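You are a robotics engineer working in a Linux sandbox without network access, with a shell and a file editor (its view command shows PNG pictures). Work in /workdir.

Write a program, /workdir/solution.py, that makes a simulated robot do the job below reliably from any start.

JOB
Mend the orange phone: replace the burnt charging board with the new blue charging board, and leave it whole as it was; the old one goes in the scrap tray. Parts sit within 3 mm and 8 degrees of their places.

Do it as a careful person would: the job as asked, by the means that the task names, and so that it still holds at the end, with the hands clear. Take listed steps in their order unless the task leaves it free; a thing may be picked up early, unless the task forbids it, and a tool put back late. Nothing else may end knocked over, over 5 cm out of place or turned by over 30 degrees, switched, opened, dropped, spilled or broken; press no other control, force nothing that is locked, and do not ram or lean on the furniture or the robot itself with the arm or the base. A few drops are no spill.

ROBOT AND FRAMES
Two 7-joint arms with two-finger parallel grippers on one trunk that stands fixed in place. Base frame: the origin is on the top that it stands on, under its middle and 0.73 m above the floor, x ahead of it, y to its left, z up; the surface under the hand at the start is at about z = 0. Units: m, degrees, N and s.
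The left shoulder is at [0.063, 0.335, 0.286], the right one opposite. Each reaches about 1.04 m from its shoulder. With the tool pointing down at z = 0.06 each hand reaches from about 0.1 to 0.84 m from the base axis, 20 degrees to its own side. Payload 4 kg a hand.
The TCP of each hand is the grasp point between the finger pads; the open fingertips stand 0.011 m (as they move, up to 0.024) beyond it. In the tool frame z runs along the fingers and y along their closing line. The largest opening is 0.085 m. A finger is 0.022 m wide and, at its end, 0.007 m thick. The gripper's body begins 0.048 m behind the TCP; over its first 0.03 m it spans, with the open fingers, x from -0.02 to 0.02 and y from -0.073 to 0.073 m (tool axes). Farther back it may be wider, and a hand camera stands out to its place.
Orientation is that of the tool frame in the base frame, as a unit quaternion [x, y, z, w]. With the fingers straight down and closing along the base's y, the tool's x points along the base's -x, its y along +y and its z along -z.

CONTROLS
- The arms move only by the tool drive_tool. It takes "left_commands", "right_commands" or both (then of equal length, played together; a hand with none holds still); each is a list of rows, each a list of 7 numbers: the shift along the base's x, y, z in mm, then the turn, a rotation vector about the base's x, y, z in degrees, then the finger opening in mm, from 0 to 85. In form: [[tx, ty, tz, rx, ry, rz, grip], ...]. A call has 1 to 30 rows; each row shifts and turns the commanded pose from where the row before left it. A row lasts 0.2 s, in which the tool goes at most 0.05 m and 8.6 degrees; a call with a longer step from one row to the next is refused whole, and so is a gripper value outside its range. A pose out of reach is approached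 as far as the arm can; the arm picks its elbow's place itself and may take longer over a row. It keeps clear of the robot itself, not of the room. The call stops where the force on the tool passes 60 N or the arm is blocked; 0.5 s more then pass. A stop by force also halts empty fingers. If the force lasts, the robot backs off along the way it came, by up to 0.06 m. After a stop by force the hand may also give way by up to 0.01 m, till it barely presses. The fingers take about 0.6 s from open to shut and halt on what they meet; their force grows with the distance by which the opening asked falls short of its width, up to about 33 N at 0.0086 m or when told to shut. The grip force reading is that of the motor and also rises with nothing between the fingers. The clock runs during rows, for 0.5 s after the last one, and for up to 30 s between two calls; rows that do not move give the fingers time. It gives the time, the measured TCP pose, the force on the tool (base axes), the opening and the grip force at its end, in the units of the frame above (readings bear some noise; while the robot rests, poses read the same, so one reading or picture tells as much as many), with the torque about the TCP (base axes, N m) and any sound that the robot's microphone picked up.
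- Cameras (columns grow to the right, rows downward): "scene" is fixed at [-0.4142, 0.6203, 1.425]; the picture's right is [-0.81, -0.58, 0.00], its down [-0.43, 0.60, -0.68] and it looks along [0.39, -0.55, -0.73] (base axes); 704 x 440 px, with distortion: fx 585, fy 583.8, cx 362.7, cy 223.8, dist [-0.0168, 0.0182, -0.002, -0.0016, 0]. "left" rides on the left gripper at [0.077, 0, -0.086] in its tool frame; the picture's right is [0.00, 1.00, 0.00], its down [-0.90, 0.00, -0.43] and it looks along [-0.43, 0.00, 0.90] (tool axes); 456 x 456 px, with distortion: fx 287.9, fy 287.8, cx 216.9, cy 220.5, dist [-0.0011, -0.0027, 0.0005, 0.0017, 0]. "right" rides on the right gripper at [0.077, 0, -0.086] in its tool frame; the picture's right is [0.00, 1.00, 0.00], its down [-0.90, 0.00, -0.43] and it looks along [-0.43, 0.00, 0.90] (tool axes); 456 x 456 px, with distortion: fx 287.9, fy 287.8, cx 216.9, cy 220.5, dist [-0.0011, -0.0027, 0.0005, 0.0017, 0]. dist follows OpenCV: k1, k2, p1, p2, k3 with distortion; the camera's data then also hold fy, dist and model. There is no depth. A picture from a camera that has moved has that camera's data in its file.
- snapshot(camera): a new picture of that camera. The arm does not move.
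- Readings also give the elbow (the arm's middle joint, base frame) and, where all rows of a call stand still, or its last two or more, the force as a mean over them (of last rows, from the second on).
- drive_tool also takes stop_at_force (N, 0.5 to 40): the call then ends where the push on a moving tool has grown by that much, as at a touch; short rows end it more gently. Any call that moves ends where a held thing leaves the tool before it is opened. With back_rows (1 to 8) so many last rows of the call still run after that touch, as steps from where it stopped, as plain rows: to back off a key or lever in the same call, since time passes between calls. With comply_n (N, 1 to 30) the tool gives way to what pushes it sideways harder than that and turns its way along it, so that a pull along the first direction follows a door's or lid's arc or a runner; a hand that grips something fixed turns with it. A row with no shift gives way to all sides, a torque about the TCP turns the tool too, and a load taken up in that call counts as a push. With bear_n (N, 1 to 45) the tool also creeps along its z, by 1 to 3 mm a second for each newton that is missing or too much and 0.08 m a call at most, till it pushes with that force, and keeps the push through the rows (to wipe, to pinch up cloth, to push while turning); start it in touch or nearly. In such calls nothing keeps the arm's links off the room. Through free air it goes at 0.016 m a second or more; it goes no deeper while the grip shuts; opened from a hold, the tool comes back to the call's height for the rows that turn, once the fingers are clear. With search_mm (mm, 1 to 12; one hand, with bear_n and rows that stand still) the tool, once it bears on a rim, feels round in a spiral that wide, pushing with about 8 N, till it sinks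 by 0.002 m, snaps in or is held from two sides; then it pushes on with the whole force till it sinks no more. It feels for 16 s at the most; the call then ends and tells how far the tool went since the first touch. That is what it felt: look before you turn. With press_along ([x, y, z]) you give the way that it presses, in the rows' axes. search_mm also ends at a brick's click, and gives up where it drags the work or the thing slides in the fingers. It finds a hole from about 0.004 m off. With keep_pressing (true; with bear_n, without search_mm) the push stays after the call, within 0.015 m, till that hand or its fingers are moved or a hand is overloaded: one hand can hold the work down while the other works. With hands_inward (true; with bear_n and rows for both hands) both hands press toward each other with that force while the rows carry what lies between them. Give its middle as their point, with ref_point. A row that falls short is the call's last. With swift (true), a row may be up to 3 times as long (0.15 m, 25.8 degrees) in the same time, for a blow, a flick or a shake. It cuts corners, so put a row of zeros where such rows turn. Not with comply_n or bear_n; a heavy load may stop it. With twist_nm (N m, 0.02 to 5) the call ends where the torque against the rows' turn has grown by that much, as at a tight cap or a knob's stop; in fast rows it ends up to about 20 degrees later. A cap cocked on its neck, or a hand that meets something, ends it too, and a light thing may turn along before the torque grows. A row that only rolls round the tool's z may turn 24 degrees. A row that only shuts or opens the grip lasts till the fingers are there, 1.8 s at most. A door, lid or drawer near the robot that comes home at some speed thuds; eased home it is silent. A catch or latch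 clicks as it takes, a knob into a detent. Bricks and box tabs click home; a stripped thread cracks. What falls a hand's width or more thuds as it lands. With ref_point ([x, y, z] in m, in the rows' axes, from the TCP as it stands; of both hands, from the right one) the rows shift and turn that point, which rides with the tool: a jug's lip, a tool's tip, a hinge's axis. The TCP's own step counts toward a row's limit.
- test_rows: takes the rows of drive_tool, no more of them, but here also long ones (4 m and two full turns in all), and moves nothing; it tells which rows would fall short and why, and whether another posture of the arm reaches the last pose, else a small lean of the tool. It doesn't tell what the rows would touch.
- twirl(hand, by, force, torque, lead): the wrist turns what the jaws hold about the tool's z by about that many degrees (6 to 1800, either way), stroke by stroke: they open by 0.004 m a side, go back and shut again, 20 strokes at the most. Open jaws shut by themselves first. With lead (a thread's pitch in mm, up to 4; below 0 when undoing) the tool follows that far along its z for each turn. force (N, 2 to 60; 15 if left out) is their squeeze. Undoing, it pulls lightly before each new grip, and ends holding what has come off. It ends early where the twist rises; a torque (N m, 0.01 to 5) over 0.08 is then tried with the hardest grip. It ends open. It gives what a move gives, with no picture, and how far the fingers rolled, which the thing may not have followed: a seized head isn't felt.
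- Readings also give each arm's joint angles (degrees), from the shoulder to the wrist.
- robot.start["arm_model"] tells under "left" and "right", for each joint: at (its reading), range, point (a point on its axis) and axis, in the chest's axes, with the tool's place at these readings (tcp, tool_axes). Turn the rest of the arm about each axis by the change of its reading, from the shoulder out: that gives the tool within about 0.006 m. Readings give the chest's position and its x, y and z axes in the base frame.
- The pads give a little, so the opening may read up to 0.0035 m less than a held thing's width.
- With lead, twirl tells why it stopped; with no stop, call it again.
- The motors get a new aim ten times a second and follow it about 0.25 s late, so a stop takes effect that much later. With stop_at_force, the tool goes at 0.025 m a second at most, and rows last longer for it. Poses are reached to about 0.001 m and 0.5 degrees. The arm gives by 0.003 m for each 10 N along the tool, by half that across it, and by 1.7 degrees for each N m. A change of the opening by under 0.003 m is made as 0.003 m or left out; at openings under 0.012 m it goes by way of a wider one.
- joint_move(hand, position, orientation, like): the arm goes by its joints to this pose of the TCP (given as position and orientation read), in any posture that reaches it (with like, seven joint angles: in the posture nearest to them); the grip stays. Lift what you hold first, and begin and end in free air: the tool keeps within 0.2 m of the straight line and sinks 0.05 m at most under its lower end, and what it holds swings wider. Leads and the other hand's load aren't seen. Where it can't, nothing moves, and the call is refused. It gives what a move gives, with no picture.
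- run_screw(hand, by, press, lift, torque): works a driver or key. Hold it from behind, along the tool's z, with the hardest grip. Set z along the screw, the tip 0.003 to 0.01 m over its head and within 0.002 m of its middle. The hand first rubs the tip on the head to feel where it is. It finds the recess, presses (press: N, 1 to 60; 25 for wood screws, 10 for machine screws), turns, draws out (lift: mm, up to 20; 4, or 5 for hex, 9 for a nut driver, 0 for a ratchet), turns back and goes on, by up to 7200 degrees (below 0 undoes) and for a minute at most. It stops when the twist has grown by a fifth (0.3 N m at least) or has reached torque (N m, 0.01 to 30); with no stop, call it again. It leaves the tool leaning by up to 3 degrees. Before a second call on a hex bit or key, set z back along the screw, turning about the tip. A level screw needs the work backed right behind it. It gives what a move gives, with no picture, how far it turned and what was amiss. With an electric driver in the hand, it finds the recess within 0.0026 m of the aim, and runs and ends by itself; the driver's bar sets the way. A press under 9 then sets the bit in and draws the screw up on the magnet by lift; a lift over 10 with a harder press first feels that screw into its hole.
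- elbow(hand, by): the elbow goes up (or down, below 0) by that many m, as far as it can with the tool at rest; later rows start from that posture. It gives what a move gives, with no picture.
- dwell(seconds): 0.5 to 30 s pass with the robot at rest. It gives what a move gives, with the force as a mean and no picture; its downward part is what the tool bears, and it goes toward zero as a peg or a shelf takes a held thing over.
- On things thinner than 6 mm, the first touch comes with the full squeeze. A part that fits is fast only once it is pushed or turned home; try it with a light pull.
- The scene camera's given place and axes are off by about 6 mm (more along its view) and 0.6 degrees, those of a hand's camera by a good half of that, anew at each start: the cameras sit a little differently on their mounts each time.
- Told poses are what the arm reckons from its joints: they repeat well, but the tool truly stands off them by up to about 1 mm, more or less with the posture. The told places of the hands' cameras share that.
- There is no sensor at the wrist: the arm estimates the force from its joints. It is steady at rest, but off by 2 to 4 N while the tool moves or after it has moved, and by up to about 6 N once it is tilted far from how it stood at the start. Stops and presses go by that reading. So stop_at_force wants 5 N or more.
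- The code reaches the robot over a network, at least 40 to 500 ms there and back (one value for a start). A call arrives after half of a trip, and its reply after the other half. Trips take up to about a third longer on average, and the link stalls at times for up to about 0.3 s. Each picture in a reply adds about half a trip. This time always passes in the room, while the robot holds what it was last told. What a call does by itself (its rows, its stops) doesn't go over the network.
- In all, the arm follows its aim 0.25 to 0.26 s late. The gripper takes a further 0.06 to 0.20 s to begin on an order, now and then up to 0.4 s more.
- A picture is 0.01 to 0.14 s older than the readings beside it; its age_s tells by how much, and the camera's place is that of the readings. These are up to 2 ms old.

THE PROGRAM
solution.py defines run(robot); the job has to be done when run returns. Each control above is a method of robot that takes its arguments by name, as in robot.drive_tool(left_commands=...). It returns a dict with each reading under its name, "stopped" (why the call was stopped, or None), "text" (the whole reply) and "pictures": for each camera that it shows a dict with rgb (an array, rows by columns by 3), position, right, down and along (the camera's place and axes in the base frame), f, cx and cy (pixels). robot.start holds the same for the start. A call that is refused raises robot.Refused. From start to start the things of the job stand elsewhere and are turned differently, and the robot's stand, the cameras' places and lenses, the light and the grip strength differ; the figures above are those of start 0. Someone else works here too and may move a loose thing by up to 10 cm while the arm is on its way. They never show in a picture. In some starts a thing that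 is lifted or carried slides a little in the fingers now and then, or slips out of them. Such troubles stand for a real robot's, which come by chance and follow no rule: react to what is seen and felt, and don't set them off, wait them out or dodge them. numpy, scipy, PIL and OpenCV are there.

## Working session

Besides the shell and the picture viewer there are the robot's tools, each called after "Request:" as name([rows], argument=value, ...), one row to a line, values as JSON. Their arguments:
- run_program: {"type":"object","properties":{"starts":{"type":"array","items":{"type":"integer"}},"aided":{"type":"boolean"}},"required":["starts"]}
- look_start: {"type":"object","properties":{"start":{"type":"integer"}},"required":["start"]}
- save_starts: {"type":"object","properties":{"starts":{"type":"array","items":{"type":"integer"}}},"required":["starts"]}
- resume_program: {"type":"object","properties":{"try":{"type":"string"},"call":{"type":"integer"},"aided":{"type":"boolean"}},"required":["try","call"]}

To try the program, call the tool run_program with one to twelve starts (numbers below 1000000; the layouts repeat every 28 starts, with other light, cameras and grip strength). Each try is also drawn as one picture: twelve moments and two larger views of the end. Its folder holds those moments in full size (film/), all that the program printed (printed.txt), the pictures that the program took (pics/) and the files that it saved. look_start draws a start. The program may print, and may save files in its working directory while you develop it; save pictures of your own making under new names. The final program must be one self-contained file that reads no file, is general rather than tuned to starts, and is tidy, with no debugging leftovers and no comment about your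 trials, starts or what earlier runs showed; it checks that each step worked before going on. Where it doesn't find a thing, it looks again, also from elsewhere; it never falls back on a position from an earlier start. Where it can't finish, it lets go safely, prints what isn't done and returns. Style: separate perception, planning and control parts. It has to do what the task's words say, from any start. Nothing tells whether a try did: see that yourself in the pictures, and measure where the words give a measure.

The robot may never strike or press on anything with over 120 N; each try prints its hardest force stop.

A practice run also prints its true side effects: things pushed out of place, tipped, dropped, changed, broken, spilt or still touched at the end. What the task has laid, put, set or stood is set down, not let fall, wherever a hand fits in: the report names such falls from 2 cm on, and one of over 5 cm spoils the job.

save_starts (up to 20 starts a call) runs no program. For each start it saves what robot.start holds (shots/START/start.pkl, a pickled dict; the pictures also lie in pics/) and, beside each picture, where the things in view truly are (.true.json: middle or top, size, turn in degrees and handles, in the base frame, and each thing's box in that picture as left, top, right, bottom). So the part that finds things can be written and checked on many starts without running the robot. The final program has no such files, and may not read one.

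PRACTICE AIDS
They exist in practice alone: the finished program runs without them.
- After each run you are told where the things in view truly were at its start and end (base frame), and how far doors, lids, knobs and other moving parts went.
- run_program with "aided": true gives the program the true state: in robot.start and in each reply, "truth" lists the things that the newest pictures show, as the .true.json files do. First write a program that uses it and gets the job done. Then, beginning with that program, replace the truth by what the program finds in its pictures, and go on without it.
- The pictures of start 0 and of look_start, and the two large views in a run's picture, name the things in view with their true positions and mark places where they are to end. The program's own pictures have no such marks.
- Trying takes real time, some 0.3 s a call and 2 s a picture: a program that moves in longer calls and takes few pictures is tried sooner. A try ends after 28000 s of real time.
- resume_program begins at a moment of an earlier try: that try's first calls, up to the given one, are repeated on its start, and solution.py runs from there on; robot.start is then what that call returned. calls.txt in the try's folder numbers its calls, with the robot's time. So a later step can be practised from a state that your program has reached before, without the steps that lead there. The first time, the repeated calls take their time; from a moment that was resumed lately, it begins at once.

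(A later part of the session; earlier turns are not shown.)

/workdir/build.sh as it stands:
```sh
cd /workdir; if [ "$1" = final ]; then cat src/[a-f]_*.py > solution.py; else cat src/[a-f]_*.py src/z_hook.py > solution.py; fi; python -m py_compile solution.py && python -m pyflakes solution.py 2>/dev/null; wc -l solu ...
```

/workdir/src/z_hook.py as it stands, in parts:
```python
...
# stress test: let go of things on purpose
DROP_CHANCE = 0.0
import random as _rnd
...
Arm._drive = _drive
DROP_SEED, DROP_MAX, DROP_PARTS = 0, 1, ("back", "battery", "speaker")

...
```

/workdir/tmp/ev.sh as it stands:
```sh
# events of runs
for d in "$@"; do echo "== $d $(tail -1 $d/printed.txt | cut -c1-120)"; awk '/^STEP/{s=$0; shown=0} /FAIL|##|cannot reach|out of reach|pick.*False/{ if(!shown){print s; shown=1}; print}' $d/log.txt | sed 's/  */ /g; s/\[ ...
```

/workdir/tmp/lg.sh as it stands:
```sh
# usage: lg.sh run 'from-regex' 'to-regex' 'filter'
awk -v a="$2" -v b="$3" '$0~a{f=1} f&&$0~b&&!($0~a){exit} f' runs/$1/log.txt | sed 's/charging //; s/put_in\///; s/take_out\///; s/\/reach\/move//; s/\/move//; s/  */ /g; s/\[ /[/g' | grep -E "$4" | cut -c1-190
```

Request:
run_program(starts=[112,113,114,115,116,117,118,119,120,121,122,123], aided=false)

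```text
start 112: the program ran to its end; ended at 407 s after 234 calls; force stops 0; side effects: none; picture: runs/037_start112/film.png
truly, at the start (base frame, m): new blue charging board middle [0.195, -0.141, 0.018], turned -105.0 degrees; orange back cover middle [0.195, -0.275, 0.034], turned -90.0 degrees; scrap top [0.091, -0.177, 0.004], turned -93.0 degrees; leaflet middle [0.499, -0.122, 0.133], turned -83.0 degrees; leaflet middle [0.464, -0.73, 0.133], turned -90.0 degrees; green round cell middle [0.242, -0.496, 0.037], turned -90.0 degrees; green round cell middle [0.242, -0.54, 0.037], turned -90.0 degrees; green round cell middle [0.242, -0.584, 0.037], turned -90.0 degrees; green round cell middle [0.198, -0.496, 0.037], turned -90.0 degrees; wooden cell block middle [0.22, -0.54, 0.008], turned -90.0 degrees; brass nozzle middle [0.42, 0.13, 0.019], turned -90.0 degrees; knurled ring nut middle [0.33, 0.145, 0.014], turned -90.0 degrees; perforated heat guard middle [0.42, 0.215, 0.016], turned -90.0 degrees; steel barrel middle [0.24, 0.085, 0.037], turned -90.0 degrees
truly, at the end (base frame, m): orange back cover middle [0.195, -0.275, 0.034], turned -90.0 degrees; burnt charging board middle [0.09, -0.177, 0.008], turned -90.0 degrees; scrap top [0.091, -0.177, 0.004], turned -93.0 degrees; white rest block middle [0.195, -0.141, 0.007], turned -105.0 degrees; scrap tray middle [0.091, -0.177, 0.009], turned -93.0 degrees; steel barrel middle [0.24, 0.085, 0.037], turned -90.0 degrees; leaflet middle [0.499, -0.122, 0.133], turned -83.0 degrees; green round cell middle [0.242, -0.584, 0.037], turned -90.0 degrees; green round cell middle [0.242, -0.54, 0.037], turned -90.0 degrees; green round cell middle [0.198, -0.584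, 0.037], turned -90.0 degrees; green round cell middle [0.198, -0.54, 0.037], turned -90.0 degrees; green round cell middle [0.242, -0.496, 0.037], turned -90.0 degrees; mica sleeve middle [0.24, 0.155, 0.025], turned -90.0 degrees; leaflet middle [0.464, -0.73, 0.133], turned -90.0 degrees; green round cell middle [0.198, -0.496, 0.037], turned -90.0 degrees; knurled ring nut middle [0.33, 0.145, 0.014], turned -90.0 degrees
The phone is mended.

start 113: the program ran to its end; ended at 465 s after 235 calls; force stops 0; side effects: none; picture: runs/037_start113/film.png
truly, at the start (base frame, m): new blue charging board middle [0.186, -0.177, 0.018], turned -81.0 degrees; orange back cover middle [0.195, -0.275, 0.034], turned -90.0 degrees; scrap top [0.265, -0.065, 0.004], turned -90.0 degrees; leaflet middle [0.442, -0.155, 0.133], turned -86.0 degrees; leaflet middle [0.464, -0.73, 0.133], turned -90.0 degrees; green round cell middle [0.242, -0.54, 0.037], turned -90.0 degrees; green round cell middle [0.242, -0.496, 0.037], turned -90.0 degrees; green round cell middle [0.242, -0.584, 0.037], turned -90.0 degrees; green round cell middle [0.198, -0.54, 0.037], turned -90.0 degrees; brass nozzle middle [0.42, 0.13, 0.019], turned -90.0 degrees; green round cell middle [0.198, -0.496, 0.037], turned -90.0 degrees; green round cell middle [0.198, -0.584, 0.037], turned -90.0 degrees; wooden cell block middle [0.22, -0.54, 0.008], turned -90.0 degrees; perforated heat guard middle [0.42, 0.215, 0.016], turned -90.0 degrees; knurled ring nut middle [0.33, 0.145, 0.014], turned -90.0 degrees; scrap tray middle [0.265, -0.065, 0.009], turned -90.0 degrees
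truly, at the end (base frame, m): orange back cover middle [0.195, -0.275, 0.034], turned -90.0 degrees; burnt charging board middle [0.265, -0.065, 0.008], turned -90.0 degrees; scrap top [0.265, -0.065, 0.004], turned -90.0 degrees; white rest block middle [0.186, -0.177, 0.007], turned -81.0 degrees; scrap tray middle [0.265, -0.065, 0.009], turned -90.0 degrees; leaflet middle [0.442, -0.155, 0.133], turned -86.0 degrees; steel barrel middle [0.24, 0.085, 0.037], turned -90.0 degrees; green round cell middle [0.242, -0.584, 0.037], turned -90.0 degrees; green round cell middle [0.242, -0.54, 0.037], turned -90.0 degrees; green round cell middle [0.198, -0.584, 0.037], turned -90.0 degrees; green round cell middle [0.198, -0.54, 0.037], turned -90.0 degrees; green round cell middle [0.242, -0.496, 0.037], turned -90.0 degrees; leaflet middle [0.464, -0.73, 0.133], turned -90.0 degrees; green round cell middle [0.198, -0.496, 0.037], turned -90.0 degrees; wooden cell block middle [0.22, -0.54, 0.008], turned -90.0 degrees; yellow cell spacer middle [0.065, -0.48, 0.011], turned -90.0 degrees
The phone is mended.

start 114: the program ran to its end; ended at 497 s after 235 calls; force stops 0; side effects: none; picture: runs/037_start114/film.png
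truly, at the start (base frame, m): new blue charging board middle [0.182, -0.155, 0.018], turned -76.0 degrees; orange back cover middle [0.195, -0.275, 0.034], turned -90.0 degrees; scrap top [0.265, -0.065, 0.004], turned -90.0 degrees; leaflet middle [0.464, -0.73, 0.133], turned -90.0 degrees; green round cell middle [0.242, -0.54, 0.037], turned -90.0 degrees; green round cell middle [0.242, -0.584, 0.037], turned -90.0 degrees; green round cell middle [0.242, -0.496, 0.037], turned -90.0 degrees; leaflet middle [0.468, -0.149, 0.133], turned -81.0 degrees; wooden cell block middle [0.22, -0.54, 0.008], turned -90.0 degrees; brass nozzle middle [0.42, 0.13, 0.019], turned -90.0 degrees; knurled ring nut middle [0.33, 0.145, 0.014], turned -90.0 degrees; steel barrel middle [0.24, 0.085, 0.037], turned -90.0 degrees; scrap tray middle [0.265, -0.065, 0.009], turned -90.0 degrees; perforated heat guard middle [0.42, 0.215, 0.016], turned -90.0 degrees; mica sleeve middle [0.24, 0.155, 0.025], turned -90.0 degrees; black bottom cap middle [0.065, -0.595, 0.009], turned -90.0 degrees
truly, at the end (base frame, m): orange back cover middle [0.195, -0.275, 0.034], turned -90.0 degrees; burnt charging board middle [0.266, -0.066, 0.008], turned -90.0 degrees; scrap top [0.265, -0.065, 0.004], turned -90.0 degrees; white rest block middle [0.182, -0.155, 0.007], turned -76.0 degrees; scrap tray middle [0.265, -0.065, 0.009], turned -90.0 degrees; leaflet middle [0.468, -0.149, 0.133], turned -81.0 degrees; steel barrel middle [0.24, 0.085, 0.037], turned -90.0 degrees; green round cell middle [0.242, -0.584, 0.037], turned -90.0 degrees; green round cell middle [0.242, -0.54, 0.037], turned -90.0 degrees; green round cell middle [0.198, -0.584, 0.037], turned -90.0 degrees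; green round cell middle [0.198, -0.54, 0.037], turned -90.0 degrees; green round cell middle [0.242, -0.496, 0.037], turned -90.0 degrees; mica sleeve middle [0.24, 0.155, 0.025], turned -90.0 degrees; leaflet middle [0.464, -0.73, 0.133], turned -90.0 degrees; green round cell middle [0.198, -0.496, 0.037], turned -90.0 degrees; wooden cell block middle [0.22, -0.54, 0.008], turned -90.0 degrees
The phone is mended.

start 115: the program ran to its end; ended at 462 s after 249 calls; force stops 0; side effects: none; picture: runs/037_start115/film.png
truly, at the start (base frame, m): new blue charging board middle [0.28, -0.169, 0.018], turned -72.0 degrees; orange back cover middle [0.195, -0.275, 0.034], turned -90.0 degrees; scrap top [0.105, -0.167, 0.004], turned -37.0 degrees; leaflet middle [0.457, -0.162, 0.133], turned -85.0 degrees; steel barrel middle [0.24, 0.085, 0.037], turned -90.0 degrees; green round cell middle [0.242, -0.496, 0.037], turned -90.0 degrees; brass nozzle middle [0.42, 0.13, 0.019], turned -90.0 degrees; white rest block middle [0.28, -0.169, 0.007], turned -72.0 degrees; green round cell middle [0.242, -0.54, 0.037], turned -90.0 degrees; knurled ring nut middle [0.33, 0.145, 0.014], turned -90.0 degrees; leaflet middle [0.464, -0.73, 0.133], turned -90.0 degrees; mica sleeve middle [0.24, 0.155, 0.025], turned -90.0 degrees; wooden cell block middle [0.22, -0.54, 0.008], turned -90.0 degrees; perforated heat guard middle [0.42, 0.215, 0.016], turned -90.0 degrees; orange insulating ring middle [0.33, 0.225, 0.004], turned -90.0 degrees; scrap tray middle [0.105, -0.167, 0.009], turned -37.0 degrees
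truly, at the end (base frame, m): orange back cover middle [0.195, -0.275, 0.034], turned -90.0 degrees; burnt charging board middle [0.106, -0.167, 0.008], turned -90.0 degrees; scrap top [0.105, -0.167, 0.004], turned -37.0 degrees; white rest block middle [0.28, -0.169, 0.007], turned -72.0 degrees; scrap tray middle [0.105, -0.167, 0.009], turned -37.0 degrees; leaflet middle [0.457, -0.162, 0.133], turned -85.0 degrees; steel barrel middle [0.24, 0.085, 0.037], turned -90.0 degrees; green round cell middle [0.242, -0.584, 0.037], turned -90.0 degrees; green round cell middle [0.242, -0.54, 0.037], turned -90.0 degrees; green round cell middle [0.198, -0.584, 0.037], turned -90.0 degrees; green round cell middle [0.198, -0.54, 0.037], turned -90.0 degrees; green round cell middle [0.242, -0.496, 0.037], turned -90.0 degrees; leaflet middle [0.464, -0.73, 0.133], turned -90.0 degrees; green round cell middle [0.198, -0.496, 0.037], turned -90.0 degrees; wooden cell block middle [0.22, -0.54, 0.008], turned -90.0 degrees; knurled ring nut middle [0.33, 0.145, 0.014], turned -90.0 degrees
Trying again: the battery was no longer where it had been seen.
The phone is mended.

start 116: the program ran to its end; ended at 407 s after 234 calls; force stops 0; side effects: none; picture: runs/037_start116/film.png
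truly, at the start (base frame, m): new blue charging board middle [0.209, -0.174, 0.018], turned -115.0 degrees; orange back cover middle [0.195, -0.275, 0.034], turned -90.0 degrees; scrap top [0.265, -0.065, 0.004], turned -90.0 degrees; leaflet middle [0.478, -0.13, 0.133], turned -107.0 degrees; leaflet middle [0.464, -0.73, 0.133], turned -90.0 degrees; green round cell middle [0.242, -0.496, 0.037], turned -90.0 degrees; green round cell middle [0.242, -0.54, 0.037], turned -90.0 degrees; green round cell middle [0.242, -0.584, 0.037], turned -90.0 degrees; brass nozzle middle [0.42, 0.13, 0.019], turned -90.0 degrees; green round cell middle [0.198, -0.496, 0.037], turned -90.0 degrees; green round cell middle [0.198, -0.54, 0.037], turned -90.0 degrees; wooden cell block middle [0.22, -0.54, 0.008], turned -90.0 degrees; green round cell middle [0.198, -0.584, 0.037], turned -90.0 degrees; knurled ring nut middle [0.33, 0.145, 0.014], turned -90.0 degrees; steel barrel middle [0.24, 0.085, 0.037], turned -90.0 degrees; scrap tray middle [0.265, -0.065, 0.009], turned -90.0 degrees
truly, at the end (base frame, m): orange back cover middle [0.195, -0.275, 0.034], turned -90.0 degrees; burnt charging board middle [0.264, -0.067, 0.008], turned -90.0 degrees; scrap top [0.265, -0.065, 0.004], turned -90.0 degrees; white rest block middle [0.209, -0.174, 0.007], turned -115.0 degrees; scrap tray middle [0.265, -0.065, 0.009], turned -90.0 degrees; steel barrel middle [0.24, 0.085, 0.037], turned -90.0 degrees; leaflet middle [0.478, -0.13, 0.133], turned -107.0 degrees; green round cell middle [0.242, -0.584, 0.037], turned -90.0 degrees; green round cell middle [0.242, -0.54, 0.037], turned -90.0 degrees; green round cell middle [0.198, -0.584, 0.037], turned -90.0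 degrees; green round cell middle [0.198, -0.54, 0.037], turned -90.0 degrees; green round cell middle [0.242, -0.496, 0.037], turned -90.0 degrees; leaflet middle [0.464, -0.73, 0.133], turned -90.0 degrees; green round cell middle [0.198, -0.496, 0.037], turned -90.0 degrees; wooden cell block middle [0.22, -0.54, 0.008], turned -90.0 degrees; yellow cell spacer middle [0.065, -0.48, 0.011], turned -90.0 degrees
The phone is mended.

start 117: the program ran to its end; ended at 464 s after 235 calls; force stops 0; side effects: none; picture: runs/037_start117/film.png
truly, at the start (base frame, m): new blue charging board middle [0.268, -0.135, 0.018], turned -120.0 degrees; orange back cover middle [0.195, -0.275, 0.034], turned -90.0 degrees; scrap top [0.134, -0.166, 0.004], turned 104.0 degrees; leaflet middle [0.492, -0.142, 0.133], turned -90.0 degrees; leaflet middle [0.464, -0.73, 0.133], turned -90.0 degrees; steel barrel middle [0.24, 0.085, 0.037], turned -90.0 degrees; brass nozzle middle [0.42, 0.13, 0.019], turned -90.0 degrees; knurled ring nut middle [0.33, 0.145, 0.014], turned -90.0 degrees; green round cell middle [0.242, -0.54, 0.037], turned -90.0 degrees; green round cell middle [0.242, -0.496, 0.037], turned -90.0 degrees; green round cell middle [0.242, -0.584, 0.037], turned -90.0 degrees; white rest block middle [0.268, -0.135, 0.007], turned -120.0 degrees; mica sleeve middle [0.24, 0.155, 0.025], turned -90.0 degrees; green round cell middle [0.198, -0.54, 0.037], turned -90.0 degrees; green round cell middle [0.198, -0.496, 0.037], turned -90.0 degrees; wooden cell block middle [0.22, -0.54, 0.008], turned -90.0 degrees
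truly, at the end (base frame, m): orange back cover middle [0.195, -0.275, 0.034], turned -90.0 degrees; burnt charging board middle [0.134, -0.168, 0.008], turned -90.0 degrees; scrap top [0.134, -0.166, 0.004], turned 104.0 degrees; scrap tray middle [0.134, -0.166, 0.009], turned 104.0 degrees; white rest block middle [0.268, -0.135, 0.007], turned -120.0 degrees; steel barrel middle [0.24, 0.085, 0.037], turned -90.0 degrees; leaflet middle [0.492, -0.142, 0.133], turned -90.0 degrees; green round cell middle [0.242, -0.584, 0.037], turned -90.0 degrees; green round cell middle [0.242, -0.54, 0.037], turned -90.0 degrees; green round cell middle [0.198, -0.584, 0.037], turned -90.0 degrees; green round cell middle [0.198, -0.54, 0.037], turned -90.0 degrees; green round cell middle [0.242, -0.496, 0.037], turned -90.0 degrees; leaflet middle [0.464, -0.73, 0.133], turned -90.0 degrees; green round cell middle [0.198, -0.496, 0.037], turned -90.0 degrees; wooden cell block middle [0.22, -0.54, 0.008], turned -90.0 degrees; yellow cell spacer middle [0.065, -0.48, 0.011], turned -90.0 degrees
The phone is mended.

start 118: the program ran to its end; ended at 420 s after 234 calls; force stops 0; side effects: none; picture: runs/037_start118/film.png
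truly, at the start (base frame, m): new blue charging board middle [0.196, -0.171, 0.018], turned -89.0 degrees; orange back cover middle [0.195, -0.275, 0.034], turned -90.0 degrees; scrap top [0.265, -0.065, 0.004], turned -90.0 degrees; leaflet middle [0.492, -0.131, 0.133], turned -98.0 degrees; leaflet middle [0.464, -0.73, 0.133], turned -90.0 degrees; green round cell middle [0.242, -0.54, 0.037], turned -90.0 degrees; green round cell middle [0.242, -0.584, 0.037], turned -90.0 degrees; green round cell middle [0.242, -0.496, 0.037], turned -90.0 degrees; green round cell middle [0.198, -0.54, 0.037], turned -90.0 degrees; brass nozzle middle [0.42, 0.13, 0.019], turned -90.0 degrees; green round cell middle [0.198, -0.584, 0.037], turned -90.0 degrees; wooden cell block middle [0.22, -0.54, 0.008], turned -90.0 degrees; green round cell middle [0.198, -0.496, 0.037], turned -90.0 degrees; scrap tray middle [0.265, -0.065, 0.009], turned -90.0 degrees; perforated heat guard middle [0.42, 0.215, 0.016], turned -90.0 degrees; steel barrel middle [0.24, 0.085, 0.037], turned -90.0 degrees
truly, at the end (base frame, m): orange back cover middle [0.195, -0.275, 0.034], turned -90.0 degrees; burnt charging board middle [0.265, -0.066, 0.008], turned -90.0 degrees; scrap top [0.265, -0.065, 0.004], turned -90.0 degrees; white rest block middle [0.196, -0.171, 0.007], turned -89.0 degrees; scrap tray middle [0.265, -0.065, 0.009], turned -90.0 degrees; steel barrel middle [0.24, 0.085, 0.037], turned -90.0 degrees; leaflet middle [0.492, -0.131, 0.133], turned -98.0 degrees; green round cell middle [0.242, -0.584, 0.037], turned -90.0 degrees; green round cell middle [0.242, -0.54, 0.037], turned -90.0 degrees; green round cell middle [0.198, -0.584, 0.037], turned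 -90.0 degrees; green round cell middle [0.198, -0.54, 0.037], turned -90.0 degrees; green round cell middle [0.242, -0.496, 0.037], turned -90.0 degrees; leaflet middle [0.464, -0.73, 0.133], turned -90.0 degrees; green round cell middle [0.198, -0.496, 0.037], turned -90.0 degrees; knurled ring nut middle [0.33, 0.145, 0.014], turned -90.0 degrees; wooden cell block middle [0.22, -0.54, 0.008], turned -90.0 degrees
The phone is mended.

start 119: the program ran to its end; ended at 477 s after 235 calls; force stops 0; side effects: none; picture: runs/037_start119/film.png
truly, at the start (base frame, m): new blue charging board middle [0.197, -0.181, 0.018], turned -84.0 degrees; orange back cover middle [0.195, -0.275, 0.034], turned -90.0 degrees; scrap top [0.184, -0.085, 0.004], turned -8.0 degrees; leaflet middle [0.464, -0.73, 0.133], turned -90.0 degrees; leaflet middle [0.433, -0.173, 0.133], turned -93.0 degrees; green round cell middle [0.242, -0.584, 0.037], turned -90.0 degrees; green round cell middle [0.242, -0.54, 0.037], turned -90.0 degrees; green round cell middle [0.242, -0.496, 0.037], turned -90.0 degrees; brass nozzle middle [0.42, 0.13, 0.019], turned -90.0 degrees; wooden cell block middle [0.22, -0.54, 0.008], turned -90.0 degrees; green round cell middle [0.198, -0.496, 0.037], turned -90.0 degrees; knurled ring nut middle [0.33, 0.145, 0.014], turned -90.0 degrees; perforated heat guard middle [0.42, 0.215, 0.016], turned -90.0 degrees; steel barrel middle [0.24, 0.085, 0.037], turned -90.0 degrees
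truly, at the end (base frame, m): orange back cover middle [0.195, -0.275, 0.034], turned -90.0 degrees; burnt charging board middle [0.183, -0.083, 0.008], turned -90.0 degrees; scrap top [0.184, -0.085, 0.004], turned -8.0 degrees; white rest block middle [0.197, -0.181, 0.007], turned -84.0 degrees; scrap tray middle [0.184, -0.085, 0.009], turned -8.0 degrees; leaflet middle [0.433, -0.173, 0.133], turned -93.0 degrees; steel barrel middle [0.24, 0.085, 0.037], turned -90.0 degrees; green round cell middle [0.242, -0.584, 0.037], turned -90.0 degrees; green round cell middle [0.242, -0.54, 0.037], turned -90.0 degrees; green round cell middle [0.198, -0.584, 0.037], turned -90.0 degrees; green round cell middle [0.198, -0.54, 0.037], turned -90.0 degrees; green round cell middle [0.242, -0.496, 0.037], turned -90.0 degrees; mica sleeve middle [0.24, 0.155, 0.025], turned -90.0 degrees; leaflet middle [0.464, -0.73, 0.133], turned -90.0 degrees; green round cell middle [0.198, -0.496, 0.037], turned -90.0 degrees; wooden cell block middle [0.22, -0.54, 0.008], turned -90.0 degrees
The phone is mended.

start 120: the program ran to its end; ended at 572 s after 303 calls; force stops 0; side effects: none; picture: runs/037_start120/film.png
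truly, at the start (base frame, m): new blue charging board middle [0.24, -0.167, 0.018], turned -77.0 degrees; orange back cover middle [0.195, -0.275, 0.034], turned -90.0 degrees; scrap top [0.265, -0.065, 0.004], turned -90.0 degrees; leaflet middle [0.524, -0.142, 0.133], turned -85.0 degrees; green round cell middle [0.242, -0.496, 0.037], turned -90.0 degrees; green round cell middle [0.242, -0.54, 0.037], turned -90.0 degrees; green round cell middle [0.242, -0.584, 0.037], turned -90.0 degrees; green round cell middle [0.198, -0.496, 0.037], turned -90.0 degrees; green round cell middle [0.198, -0.54, 0.037], turned -90.0 degrees; green round cell middle [0.198, -0.584, 0.037], turned -90.0 degrees; wooden cell block middle [0.22, -0.54, 0.008], turned -90.0 degrees; leaflet middle [0.464, -0.73, 0.133], turned -90.0 degrees; brass nozzle middle [0.42, 0.13, 0.019], turned -90.0 degrees; scrap tray middle [0.265, -0.065, 0.009], turned -90.0 degrees; knurled ring nut middle [0.33, 0.145, 0.014], turned -90.0 degrees; perforated heat guard middle [0.42, 0.215, 0.016], turned -90.0 degrees
truly, at the end (base frame, m): orange back cover middle [0.195, -0.275, 0.034], turned -90.0 degrees; burnt charging board middle [0.265, -0.065, 0.008], turned -90.0 degrees; scrap top [0.265, -0.065, 0.004], turned -90.0 degrees; white rest block middle [0.247, -0.163, 0.007], turned -73.0 degrees; scrap tray middle [0.265, -0.065, 0.009], turned -90.0 degrees; steel barrel middle [0.24, 0.085, 0.037], turned -90.0 degrees; leaflet middle [0.524, -0.142, 0.133], turned -85.0 degrees; green round cell middle [0.242, -0.584, 0.037], turned -90.0 degrees; green round cell middle [0.242, -0.54, 0.037], turned -90.0 degrees; green round cell middle [0.198, -0.584, 0.037], turned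 -90.0 degrees; green round cell middle [0.198, -0.54, 0.037], turned -90.0 degrees; green round cell middle [0.242, -0.496, 0.037], turned -90.0 degrees; leaflet middle [0.464, -0.73, 0.133], turned -90.0 degrees; green round cell middle [0.198, -0.496, 0.037], turned -90.0 degrees; knurled ring nut middle [0.33, 0.145, 0.014], turned -90.0 degrees; wooden cell block middle [0.22, -0.54, 0.008], turned -90.0 degrees
Trying again: the new charging board slipped out of the fingers.
Trying again: the new charging board needs a fresh grip.
Trying again: the battery slipped out of the fingers.
The phone is mended.

start 121: the program ran to its end; ended at 465 s after 240 calls; force stops 0; side effects: none; picture: runs/037_start121/film.png
truly, at the start (base frame, m): new blue charging board middle [0.238, -0.174, 0.018], turned -98.0 degrees; orange back cover middle [0.195, -0.275, 0.034], turned -90.0 degrees; scrap top [0.265, -0.065, 0.004], turned -90.0 degrees; leaflet middle [0.471, -0.15, 0.133], turned -84.0 degrees; scrap tray middle [0.265, -0.065, 0.009], turned -90.0 degrees; steel barrel middle [0.24, 0.085, 0.037], turned -90.0 degrees; leaflet middle [0.464, -0.73, 0.133], turned -90.0 degrees; brass nozzle middle [0.42, 0.13, 0.019], turned -90.0 degrees; knurled ring nut middle [0.33, 0.145, 0.014], turned -90.0 degrees; green round cell middle [0.242, -0.54, 0.037], turned -90.0 degrees; green round cell middle [0.242, -0.584, 0.037], turned -90.0 degrees; green round cell middle [0.242, -0.496, 0.037], turned -90.0 degrees; mica sleeve middle [0.24, 0.155, 0.025], turned -90.0 degrees; white rest block middle [0.238, -0.174, 0.007], turned -98.0 degrees; perforated heat guard middle [0.42, 0.215, 0.016], turned -90.0 degrees; green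 round cell middle [0.198, -0.54, 0.037], turned -90.0 degrees
truly, at the end (base frame, m): orange back cover middle [0.195, -0.275, 0.034], turned -90.0 degrees; burnt charging board middle [0.266, -0.065, 0.008], turned -90.0 degrees; scrap top [0.265, -0.065, 0.004], turned -90.0 degrees; white rest block middle [0.238, -0.174, 0.007], turned -98.0 degrees; scrap tray middle [0.265, -0.065, 0.009], turned -90.0 degrees; leaflet middle [0.471, -0.15, 0.133], turned -84.0 degrees; steel barrel middle [0.24, 0.085, 0.037], turned -90.0 degrees; green round cell middle [0.242, -0.584, 0.037], turned -90.0 degrees; green round cell middle [0.242, -0.54, 0.037], turned -90.0 degrees; green round cell middle [0.198, -0.584, 0.037], turned -90.0 degrees; green round cell middle [0.198, -0.54, 0.037], turned -90.0 degrees; green round cell middle [0.242, -0.496, 0.037], turned -90.0 degrees; leaflet middle [0.464, -0.73, 0.133], turned -90.0 degrees; green round cell middle [0.198, -0.496, 0.037], turned -90.0 degrees; wooden cell block middle [0.22, -0.54, 0.008], turned -90.0 degrees; yellow cell spacer middle [0.065, -0.48, 0.011], turned -90.0 degrees
The phone is mended.

start 122: the program ran to its end; ended at 427 s after 234 calls; force stops 0; side effects: none; picture: runs/037_start122/film.png
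truly, at the start (base frame, m): new blue charging board middle [0.263, -0.179, 0.018], turned -93.0 degrees; orange back cover middle [0.195, -0.275, 0.034], turned -90.0 degrees; scrap top [0.265, -0.065, 0.004], turned -90.0 degrees; leaflet middle [0.464, -0.73, 0.133], turned -90.0 degrees; leaflet middle [0.483, -0.136, 0.133], turned -100.0 degrees; green round cell middle [0.242, -0.584, 0.037], turned -90.0 degrees; green round cell middle [0.242, -0.54, 0.037], turned -90.0 degrees; green round cell middle [0.242, -0.496, 0.037], turned -90.0 degrees; green round cell middle [0.198, -0.584, 0.037], turned -90.0 degrees; green round cell middle [0.198, -0.54, 0.037], turned -90.0 degrees; wooden cell block middle [0.22, -0.54, 0.008], turned -90.0 degrees; green round cell middle [0.198, -0.496, 0.037], turned -90.0 degrees; brass nozzle middle [0.42, 0.13, 0.019], turned -90.0 degrees; knurled ring nut middle [0.33, 0.145, 0.014], turned -90.0 degrees; steel barrel middle [0.24, 0.085, 0.037], turned -90.0 degrees; scrap tray middle [0.265, -0.065, 0.009], turned -90.0 degrees
truly, at the end (base frame, m): orange back cover middle [0.195, -0.275, 0.034], turned -90.0 degrees; burnt charging board middle [0.265, -0.066, 0.008], turned -90.0 degrees; scrap top [0.265, -0.065, 0.004], turned -90.0 degrees; white rest block middle [0.263, -0.179, 0.007], turned -93.0 degrees; scrap tray middle [0.265, -0.065, 0.009], turned -90.0 degrees; steel barrel middle [0.24, 0.085, 0.037], turned -90.0 degrees; leaflet middle [0.483, -0.136, 0.133], turned -100.0 degrees; green round cell middle [0.242, -0.584, 0.037], turned -90.0 degrees; green round cell middle [0.242, -0.54, 0.037], turned -90.0 degrees; green round cell middle [0.198, -0.584, 0.037], turned -90.0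 degrees; green round cell middle [0.198, -0.54, 0.037], turned -90.0 degrees; green round cell middle [0.242, -0.496, 0.037], turned -90.0 degrees; mica sleeve middle [0.24, 0.155, 0.025], turned -90.0 degrees; leaflet middle [0.464, -0.73, 0.133], turned -90.0 degrees; green round cell middle [0.198, -0.496, 0.037], turned -90.0 degrees; wooden cell block middle [0.22, -0.54, 0.008], turned -90.0 degrees
The phone is mended.

start 123: the program ran to its end; ended at 393 s after 235 calls; force stops 0; side effects: none; picture: runs/037_start123/film.png
truly, at the start (base frame, m): new blue charging board middle [0.19, -0.172, 0.018], turned -92.0 degrees; orange back cover middle [0.195, -0.275, 0.034], turned -90.0 degrees; scrap top [0.265, -0.065, 0.004], turned -90.0 degrees; leaflet middle [0.516, -0.161, 0.133], turned -86.0 degrees; scrap tray middle [0.265, -0.065, 0.009], turned -90.0 degrees; steel barrel middle [0.24, 0.085, 0.037], turned -90.0 degrees; brass nozzle middle [0.42, 0.13, 0.019], turned -90.0 degrees; knurled ring nut middle [0.33, 0.145, 0.014], turned -90.0 degrees; white rest block middle [0.19, -0.172, 0.007], turned -92.0 degrees; mica sleeve middle [0.24, 0.155, 0.025], turned -90.0 degrees; green round cell middle [0.242, -0.496, 0.037], turned -90.0 degrees; green round cell middle [0.242, -0.54, 0.037], turned -90.0 degrees; perforated heat guard middle [0.42, 0.215, 0.016], turned -90.0 degrees; green round cell middle [0.198, -0.496, 0.037], turned -90.0 degrees; green round cell middle [0.242, -0.584, 0.037], turned -90.0 degrees; orange insulating ring middle [0.33, 0.225, 0.004], turned -90.0 degrees
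truly, at the end (base frame, m): orange back cover middle [0.195, -0.275, 0.034], turned -90.0 degrees; burnt charging board middle [0.265, -0.066, 0.008], turned -90.0 degrees; scrap top [0.265, -0.065, 0.004], turned -90.0 degrees; white rest block middle [0.19, -0.172, 0.007], turned -92.0 degrees; scrap tray middle [0.265, -0.065, 0.009], turned -90.0 degrees; steel barrel middle [0.24, 0.085, 0.037], turned -90.0 degrees; leaflet middle [0.516, -0.161, 0.133], turned -86.0 degrees; green round cell middle [0.242, -0.584, 0.037], turned -90.0 degrees; green round cell middle [0.242, -0.54, 0.037], turned -90.0 degrees; green round cell middle [0.198, -0.584, 0.037], turned -90.0 degrees; green round cell middle [0.198, -0.54, 0.037], turned -90.0 degrees; green round cell middle [0.242, -0.496, 0.037], turned -90.0 degrees; leaflet middle [0.464, -0.73, 0.133], turned -90.0 degrees; green round cell middle [0.198, -0.496, 0.037], turned -90.0 degrees; wooden cell block middle [0.22, -0.54, 0.008], turned -90.0 degrees; yellow cell spacer middle [0.065, -0.48, 0.011], turned -90.0 degrees
The phone is mended.
```

```bash
cd /workdir && N=14 W=150 sh tmp/ev.sh runs/037_start115 runs/037_start120 runs/037_start121; sh tmp/lg.sh 037_start120 'STEP put_in new' 'STEP put_in speaker' '.' | sed "s/\['head.*//" | cut -c1-150 | head -70; grep -h "inspect" runs/037_*/log.txt | grep -E "speaker|cover" | awk -F"seat" '{print $1 $2}' | python -c "
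import sys,re,numpy as np
for name in ('speaker','cover'):
    pass
L=[l for l in sys.stdin]
for name in ('speaker','cover'):
    R=[]
    for l in L:
        m=re.findall(r'\[([^\]]*)\]',l)
        if name in l and len(m)==2:
            v=np.array([float(x) for x in m[1].split(',')])
            if np.hypot(*v[:2])<10: R.append(v)
    R=np.array(R); print(name,len(R),R.min(0),R.max(0))
"
```

```text
== runs/037_start115 The phone is mended.
STEP put_in battery
 >> pick ('battery', False, (0, 0, 2.6), 0)
 !! FAIL put_in the battery was no longer where it had been seen
== runs/037_start120 The phone is mended.
STEP put_in new board
 !! FAIL put_in the new board slipped out of the fingers
 >> pick ('new board', False, (-2.4, 6.5, 3.6), 90)
 >> draw_clear ('## DRAG', 'new board', ([204.64, -206.11, 0.1 , -19.88, -0. , 0.03]), ([214.64, -188.79]))
 !! FAIL put_in the new board needs a fresh grip
STEP put_in battery
 !! FAIL pick the battery slipped out of the fingers
== runs/037_start121 The phone is mended.
STEP put_in new board
 112 t237 locate_upright/locate/inspect p[237.6 -123.8 101.4] h102.9 F[-0.1 0.9 1. ] o39.6 
 VIEW 30 call 113 locate_upright/locate/inspect
 114 t239 locate_upright/locate/inspect p[237.4 -159. 76.2] h102.8 F[-0.5 0.8 1.5] o39.6 
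 VIEW 31 call 115 locate_upright/locate/inspect
 merit 0.96 1.00 confirms
 >> inspect ('new board', ([240.61, -167.32, 14.07, 13.17, -0.01, -0.01]), 'seat', ([93.67, 108.28, -11.89, 13.15, -0.06, 0.02]))
 116 t241 fetch/pick p[237.3 -158.9 75.9] h102.8 F[-0.5 0.8 1.4] o21.6 
 117 t243 fetch/pick/descend p[237.9 -159.4 55.8] h102.8 F[-0.3 0.8 1.5] o21.6 
 118 t245 fetch/pick/descend p[236.2 -158.7 51. ] h103.3 F[-0.7 0.6 1.4] o21.6 
 119 t247 fetch/pick/lower p[236.3 -159.3 42.2] h103.4 F[-0.5 1.4 1.2] o21.6 
 120 t249 fetch/pick/set_fingers/rest p[236.3 -159.4 42.6] h103.3 F[-0.6 1.1 1.7] o13.9 
 121 t252 fetch/pick/lift/carry p[238. -159. 75.8] h103.3 F[-0.3 -0.3 0. ] o13.9 
 >> pick ('new board', True, (-2.4, 6.5, 3.6), 90)
 122 t254 insert/carry p[211.1 -189.6 76.4] h99.6 F[-1. -0.1 0.7] o0.0 stopped in row 3 (left hand): the held thing left the tool; the commanded pose 
 123 t255 insert/carry/check_hold/rest p[211.3 -189.9 76.4] h99.7 F[-0.3 0.2 0.9] o0.0 
 !! FAIL put_in the new board slipped out of the fingers
 124 t257 locate_upright/locate/inspect p[211.4 -154.5 100.4] h99.7 F[0. -0.7 0. ] o38.9 
 VIEW 32 call 125 locate_upright/locate/inspect
 merit 0.99 0.91 search_view
 >> search_view ('new board', ([204.31, -205.79, 0.68, -19.71, -0.55, 0.77]))
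 126 t260 locate_upright/locate/inspect p[204.9 -197. 76.2] h70.4 F[1.5 1.3 1.4] o38.9 
 VIEW 33 call 127 locate_upright/locate/inspect
 merit 0.98 1.00 confirms
 >> inspect ('new board', ([204.27, -206.14, 0.11, -20.03, -0.01, 0.03]), 'seat', ([57.33, 69.5 , -25.9 , -20.06, -0.03, 0.08]))
 128 t262 fetch/pick p[205. -197.4 76.1] h69.9 F[1.4 1.1 0.8] o20.9 
 129 t265 fetch/pick/descend p[204.5 -197.4 42.2] h69.9 F[-0.9 -0.5 2. ] o20.9 
 130 t267 fetch/pick/descend p[205.6 -196.8 36.1] h69.9 F[-1.1 -0.2 1.5] o20.9 
 131 t269 fetch/pick/lower p[206.3 -198.6 32.4] h69.9 F[-0.2 0.3 1.1] o20.9 stopped in row 6 F 
 >> pick ('new board', False, (-2.4, 6.5, 3.6), 90)
 132 t271 fetch/locate/inspect/rise p[205.5 -197.3 76.3] h69.9 F[-0.4 0.8 0.7] o20.9 
 133 t273 fetch/locate/inspect p[204.3 -161.5 101.4] h70.0 F[-0.6 0.8 -0.4] o38.9 
 VIEW 34 call 134 fetch/locate/inspect
 135 t275 fetch/locate/inspect p[204.3 -196.7 76.5] h70.5 F[-0.4 1.1 1.1] o38.9 
 VIEW 35 call 136 fetch/locate/inspect
 merit 0.97 1.00 confirms
 >> inspect ('new board', ([204.64, -206.11, 0.1 , -19.88, -0. , 0.03]), 'seat', ([57.7 , 69.52, -25.91, -19.91, -0.03, 0.08]))
 137 t277 fetch/draw_clear/set_fingers/rest p[204.2 -196.6 76.7] h70.4 F[-0.3 1.5 1. ] o0.0 
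 138 t278 fetch/draw_clear p[203. -197.9 77. ] h70.4 F[-0.5 0.9 1.2] o0.0 
 139 t285 fetch/draw_clear/lower p[203.9 -198.3 32.5] h70.4 F[-0.6 1. 3.4] o0.0 
 140 t287 fetch/draw_clear/lower p[203.9 -198.1 32.6] h70.5 F[-0.9 1.3 2.3] o0.0 stopped in row 3 F 
 141 t290 fetch/draw_clear/slide p[212.5 -183. 32.3] h70.4 F[-1.7 -1.1 5.1] o0.0 
 >> draw_clear ('## DRAG', 'new board', ([204.64, -206.11, 0.1 , -19.88, -0. , 0.03]), ([214.64, -188.79]))
 142 t293 fetch/locate/inspect/rise p[213.3 -181. 73.4] h70.4 F[-0.3 -0.1 0.4] o0.0 
 143 t294 fetch/locate/inspect/rise p[213. -183.1 75.7] h70.4 F[0.2 0.6 0.4] o0.0 
 144 t296 fetch/locate/inspect p[214.8 -145. 100.8] h70.3 F[0.6 0.7 0.5] o38.9 
 VIEW 36 call 145 fetch/locate/inspect
 146 t298 fetch/locate/inspect p[214.1 -182.3 75.3] h69.9 F[-0.3 1. 1.3] o38.9 
 VIEW 37 call 147 fetch/locate/inspect
 merit 0.99 1.00 confirms
 >> inspect ('new board', ([212.91, -190.78, 0.07, -20.04, -0. , -0.01]), 'seat', ([65.97, 84.85, -25.93, -20.06, -0.03, 0.05]))
 148 t300 fetch/pick p[213.8 -181.7 75.8] h69.9 F[-0.1 0.5 0.9] o18.0 
 149 t302 fetch/pick/descend p[213.9 -181.5 41.2] h69.9 F[-0.7 0.2 1.7] o18.0 
 150 t304 fetch/pick/descend p[213.9 -181.5 36.7] h69.9 F[0.1 0.1 1.9] o18.0 
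 151 t307 fetch/pick/lower p[214.3 -181.9 28.9] h69.9 F[0. 1.1 5.3] o18.0 
 152 t308 fetch/pick/set_fingers/rest p[214.6 -182. 29. ] h69.9 F[0.3 0.2 4.9] o13.9 
 153 t313 fetch/pick/lift/carry p[215.3 -181.7 75.1] h69.9 F[0.1 0.4 0.8] o13.9 
 >> pick ('new board', True, (-2.4, 9, 3), 90)
 !! FAIL put_in the new board needs a fresh grip
 154 t314 put_aside/lift/carry p[216.3 -181.1 75.2] h69.9 F[-0.3 0.1 1.1] o13.9 
 VIEW 38 call 155 put_aside
 >> free_spot ('new board', ([102.17, -197.64, 0.07, -89.98, 0. , 0. ]))
 158 t319 put_aside/set_down/carry p[111.5 -195.3 75.1] h-0.0 F[0.1 0.7 -0.5] o13.9 
 159 t326 put_aside/set_down/lower p[111.9 -194.9 29.7] h-0.0 F[0. 0.8 1.7] o13.9 
 160 t327 put_aside/set_down/lower p[111.9 -195.4 29.3] h-0.0 F[-0.2 0.7 2.1] o13.9 stopped in row 5 F 
 161 t329 put_aside/set_down/release/set_fingers/rest p[111.9 -195.3 29.3] h-0.0 F[0. 1.2 1.5] o20.9 
 162 t332 put_aside/set_down/release/rise p[111.9 -194.7 75.8] h-0.0 F[0.1 0.3 0.4] o20.9 
 163 t333 locate_upright/locate/inspect p[111.5 -159.6 100.7] h-0.1 F[-0.4 0.1 1.3] o38.9 
 VIEW 39 call 164 locate_upright/locate/inspect
 165 t335 locate_upright/locate/inspect p[111.6 -195.2 75.5] h0.5 F[-0.4 1.5 0.4] o38.9 
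speaker 36 [-0.57 -0.63 -0.09 -0.19 -0.33 -0.1 ] [0.92 0.22 1.95 0.41 0.24 0.3 ]
cover 36 [-0.7  -0.55 -0.92 -0.15 -0.12 -0.12] [0.3  0.31 0.93 0.11 0.48 0.24]
```

```bash
cd /workdir && cp -r src tmp/src_037 && sed -i 's/^DROP_CHANCE = 0.0/DROP_CHANCE = 0.85/; s/DROP_PARTS = 0, 1, ("back", "battery", "speaker")/DROP_PARTS = 0, 2, ("new", "burnt")/' src/z_hook.py && sh build.sh && grep -n "^DROP" solution.py
```

```text
1598 solution.py
1559:DROP_CHANCE = 0.85
1577:DROP_SEED, DROP_MAX, DROP_PARTS = 0, 2, ("new", "burnt")
```

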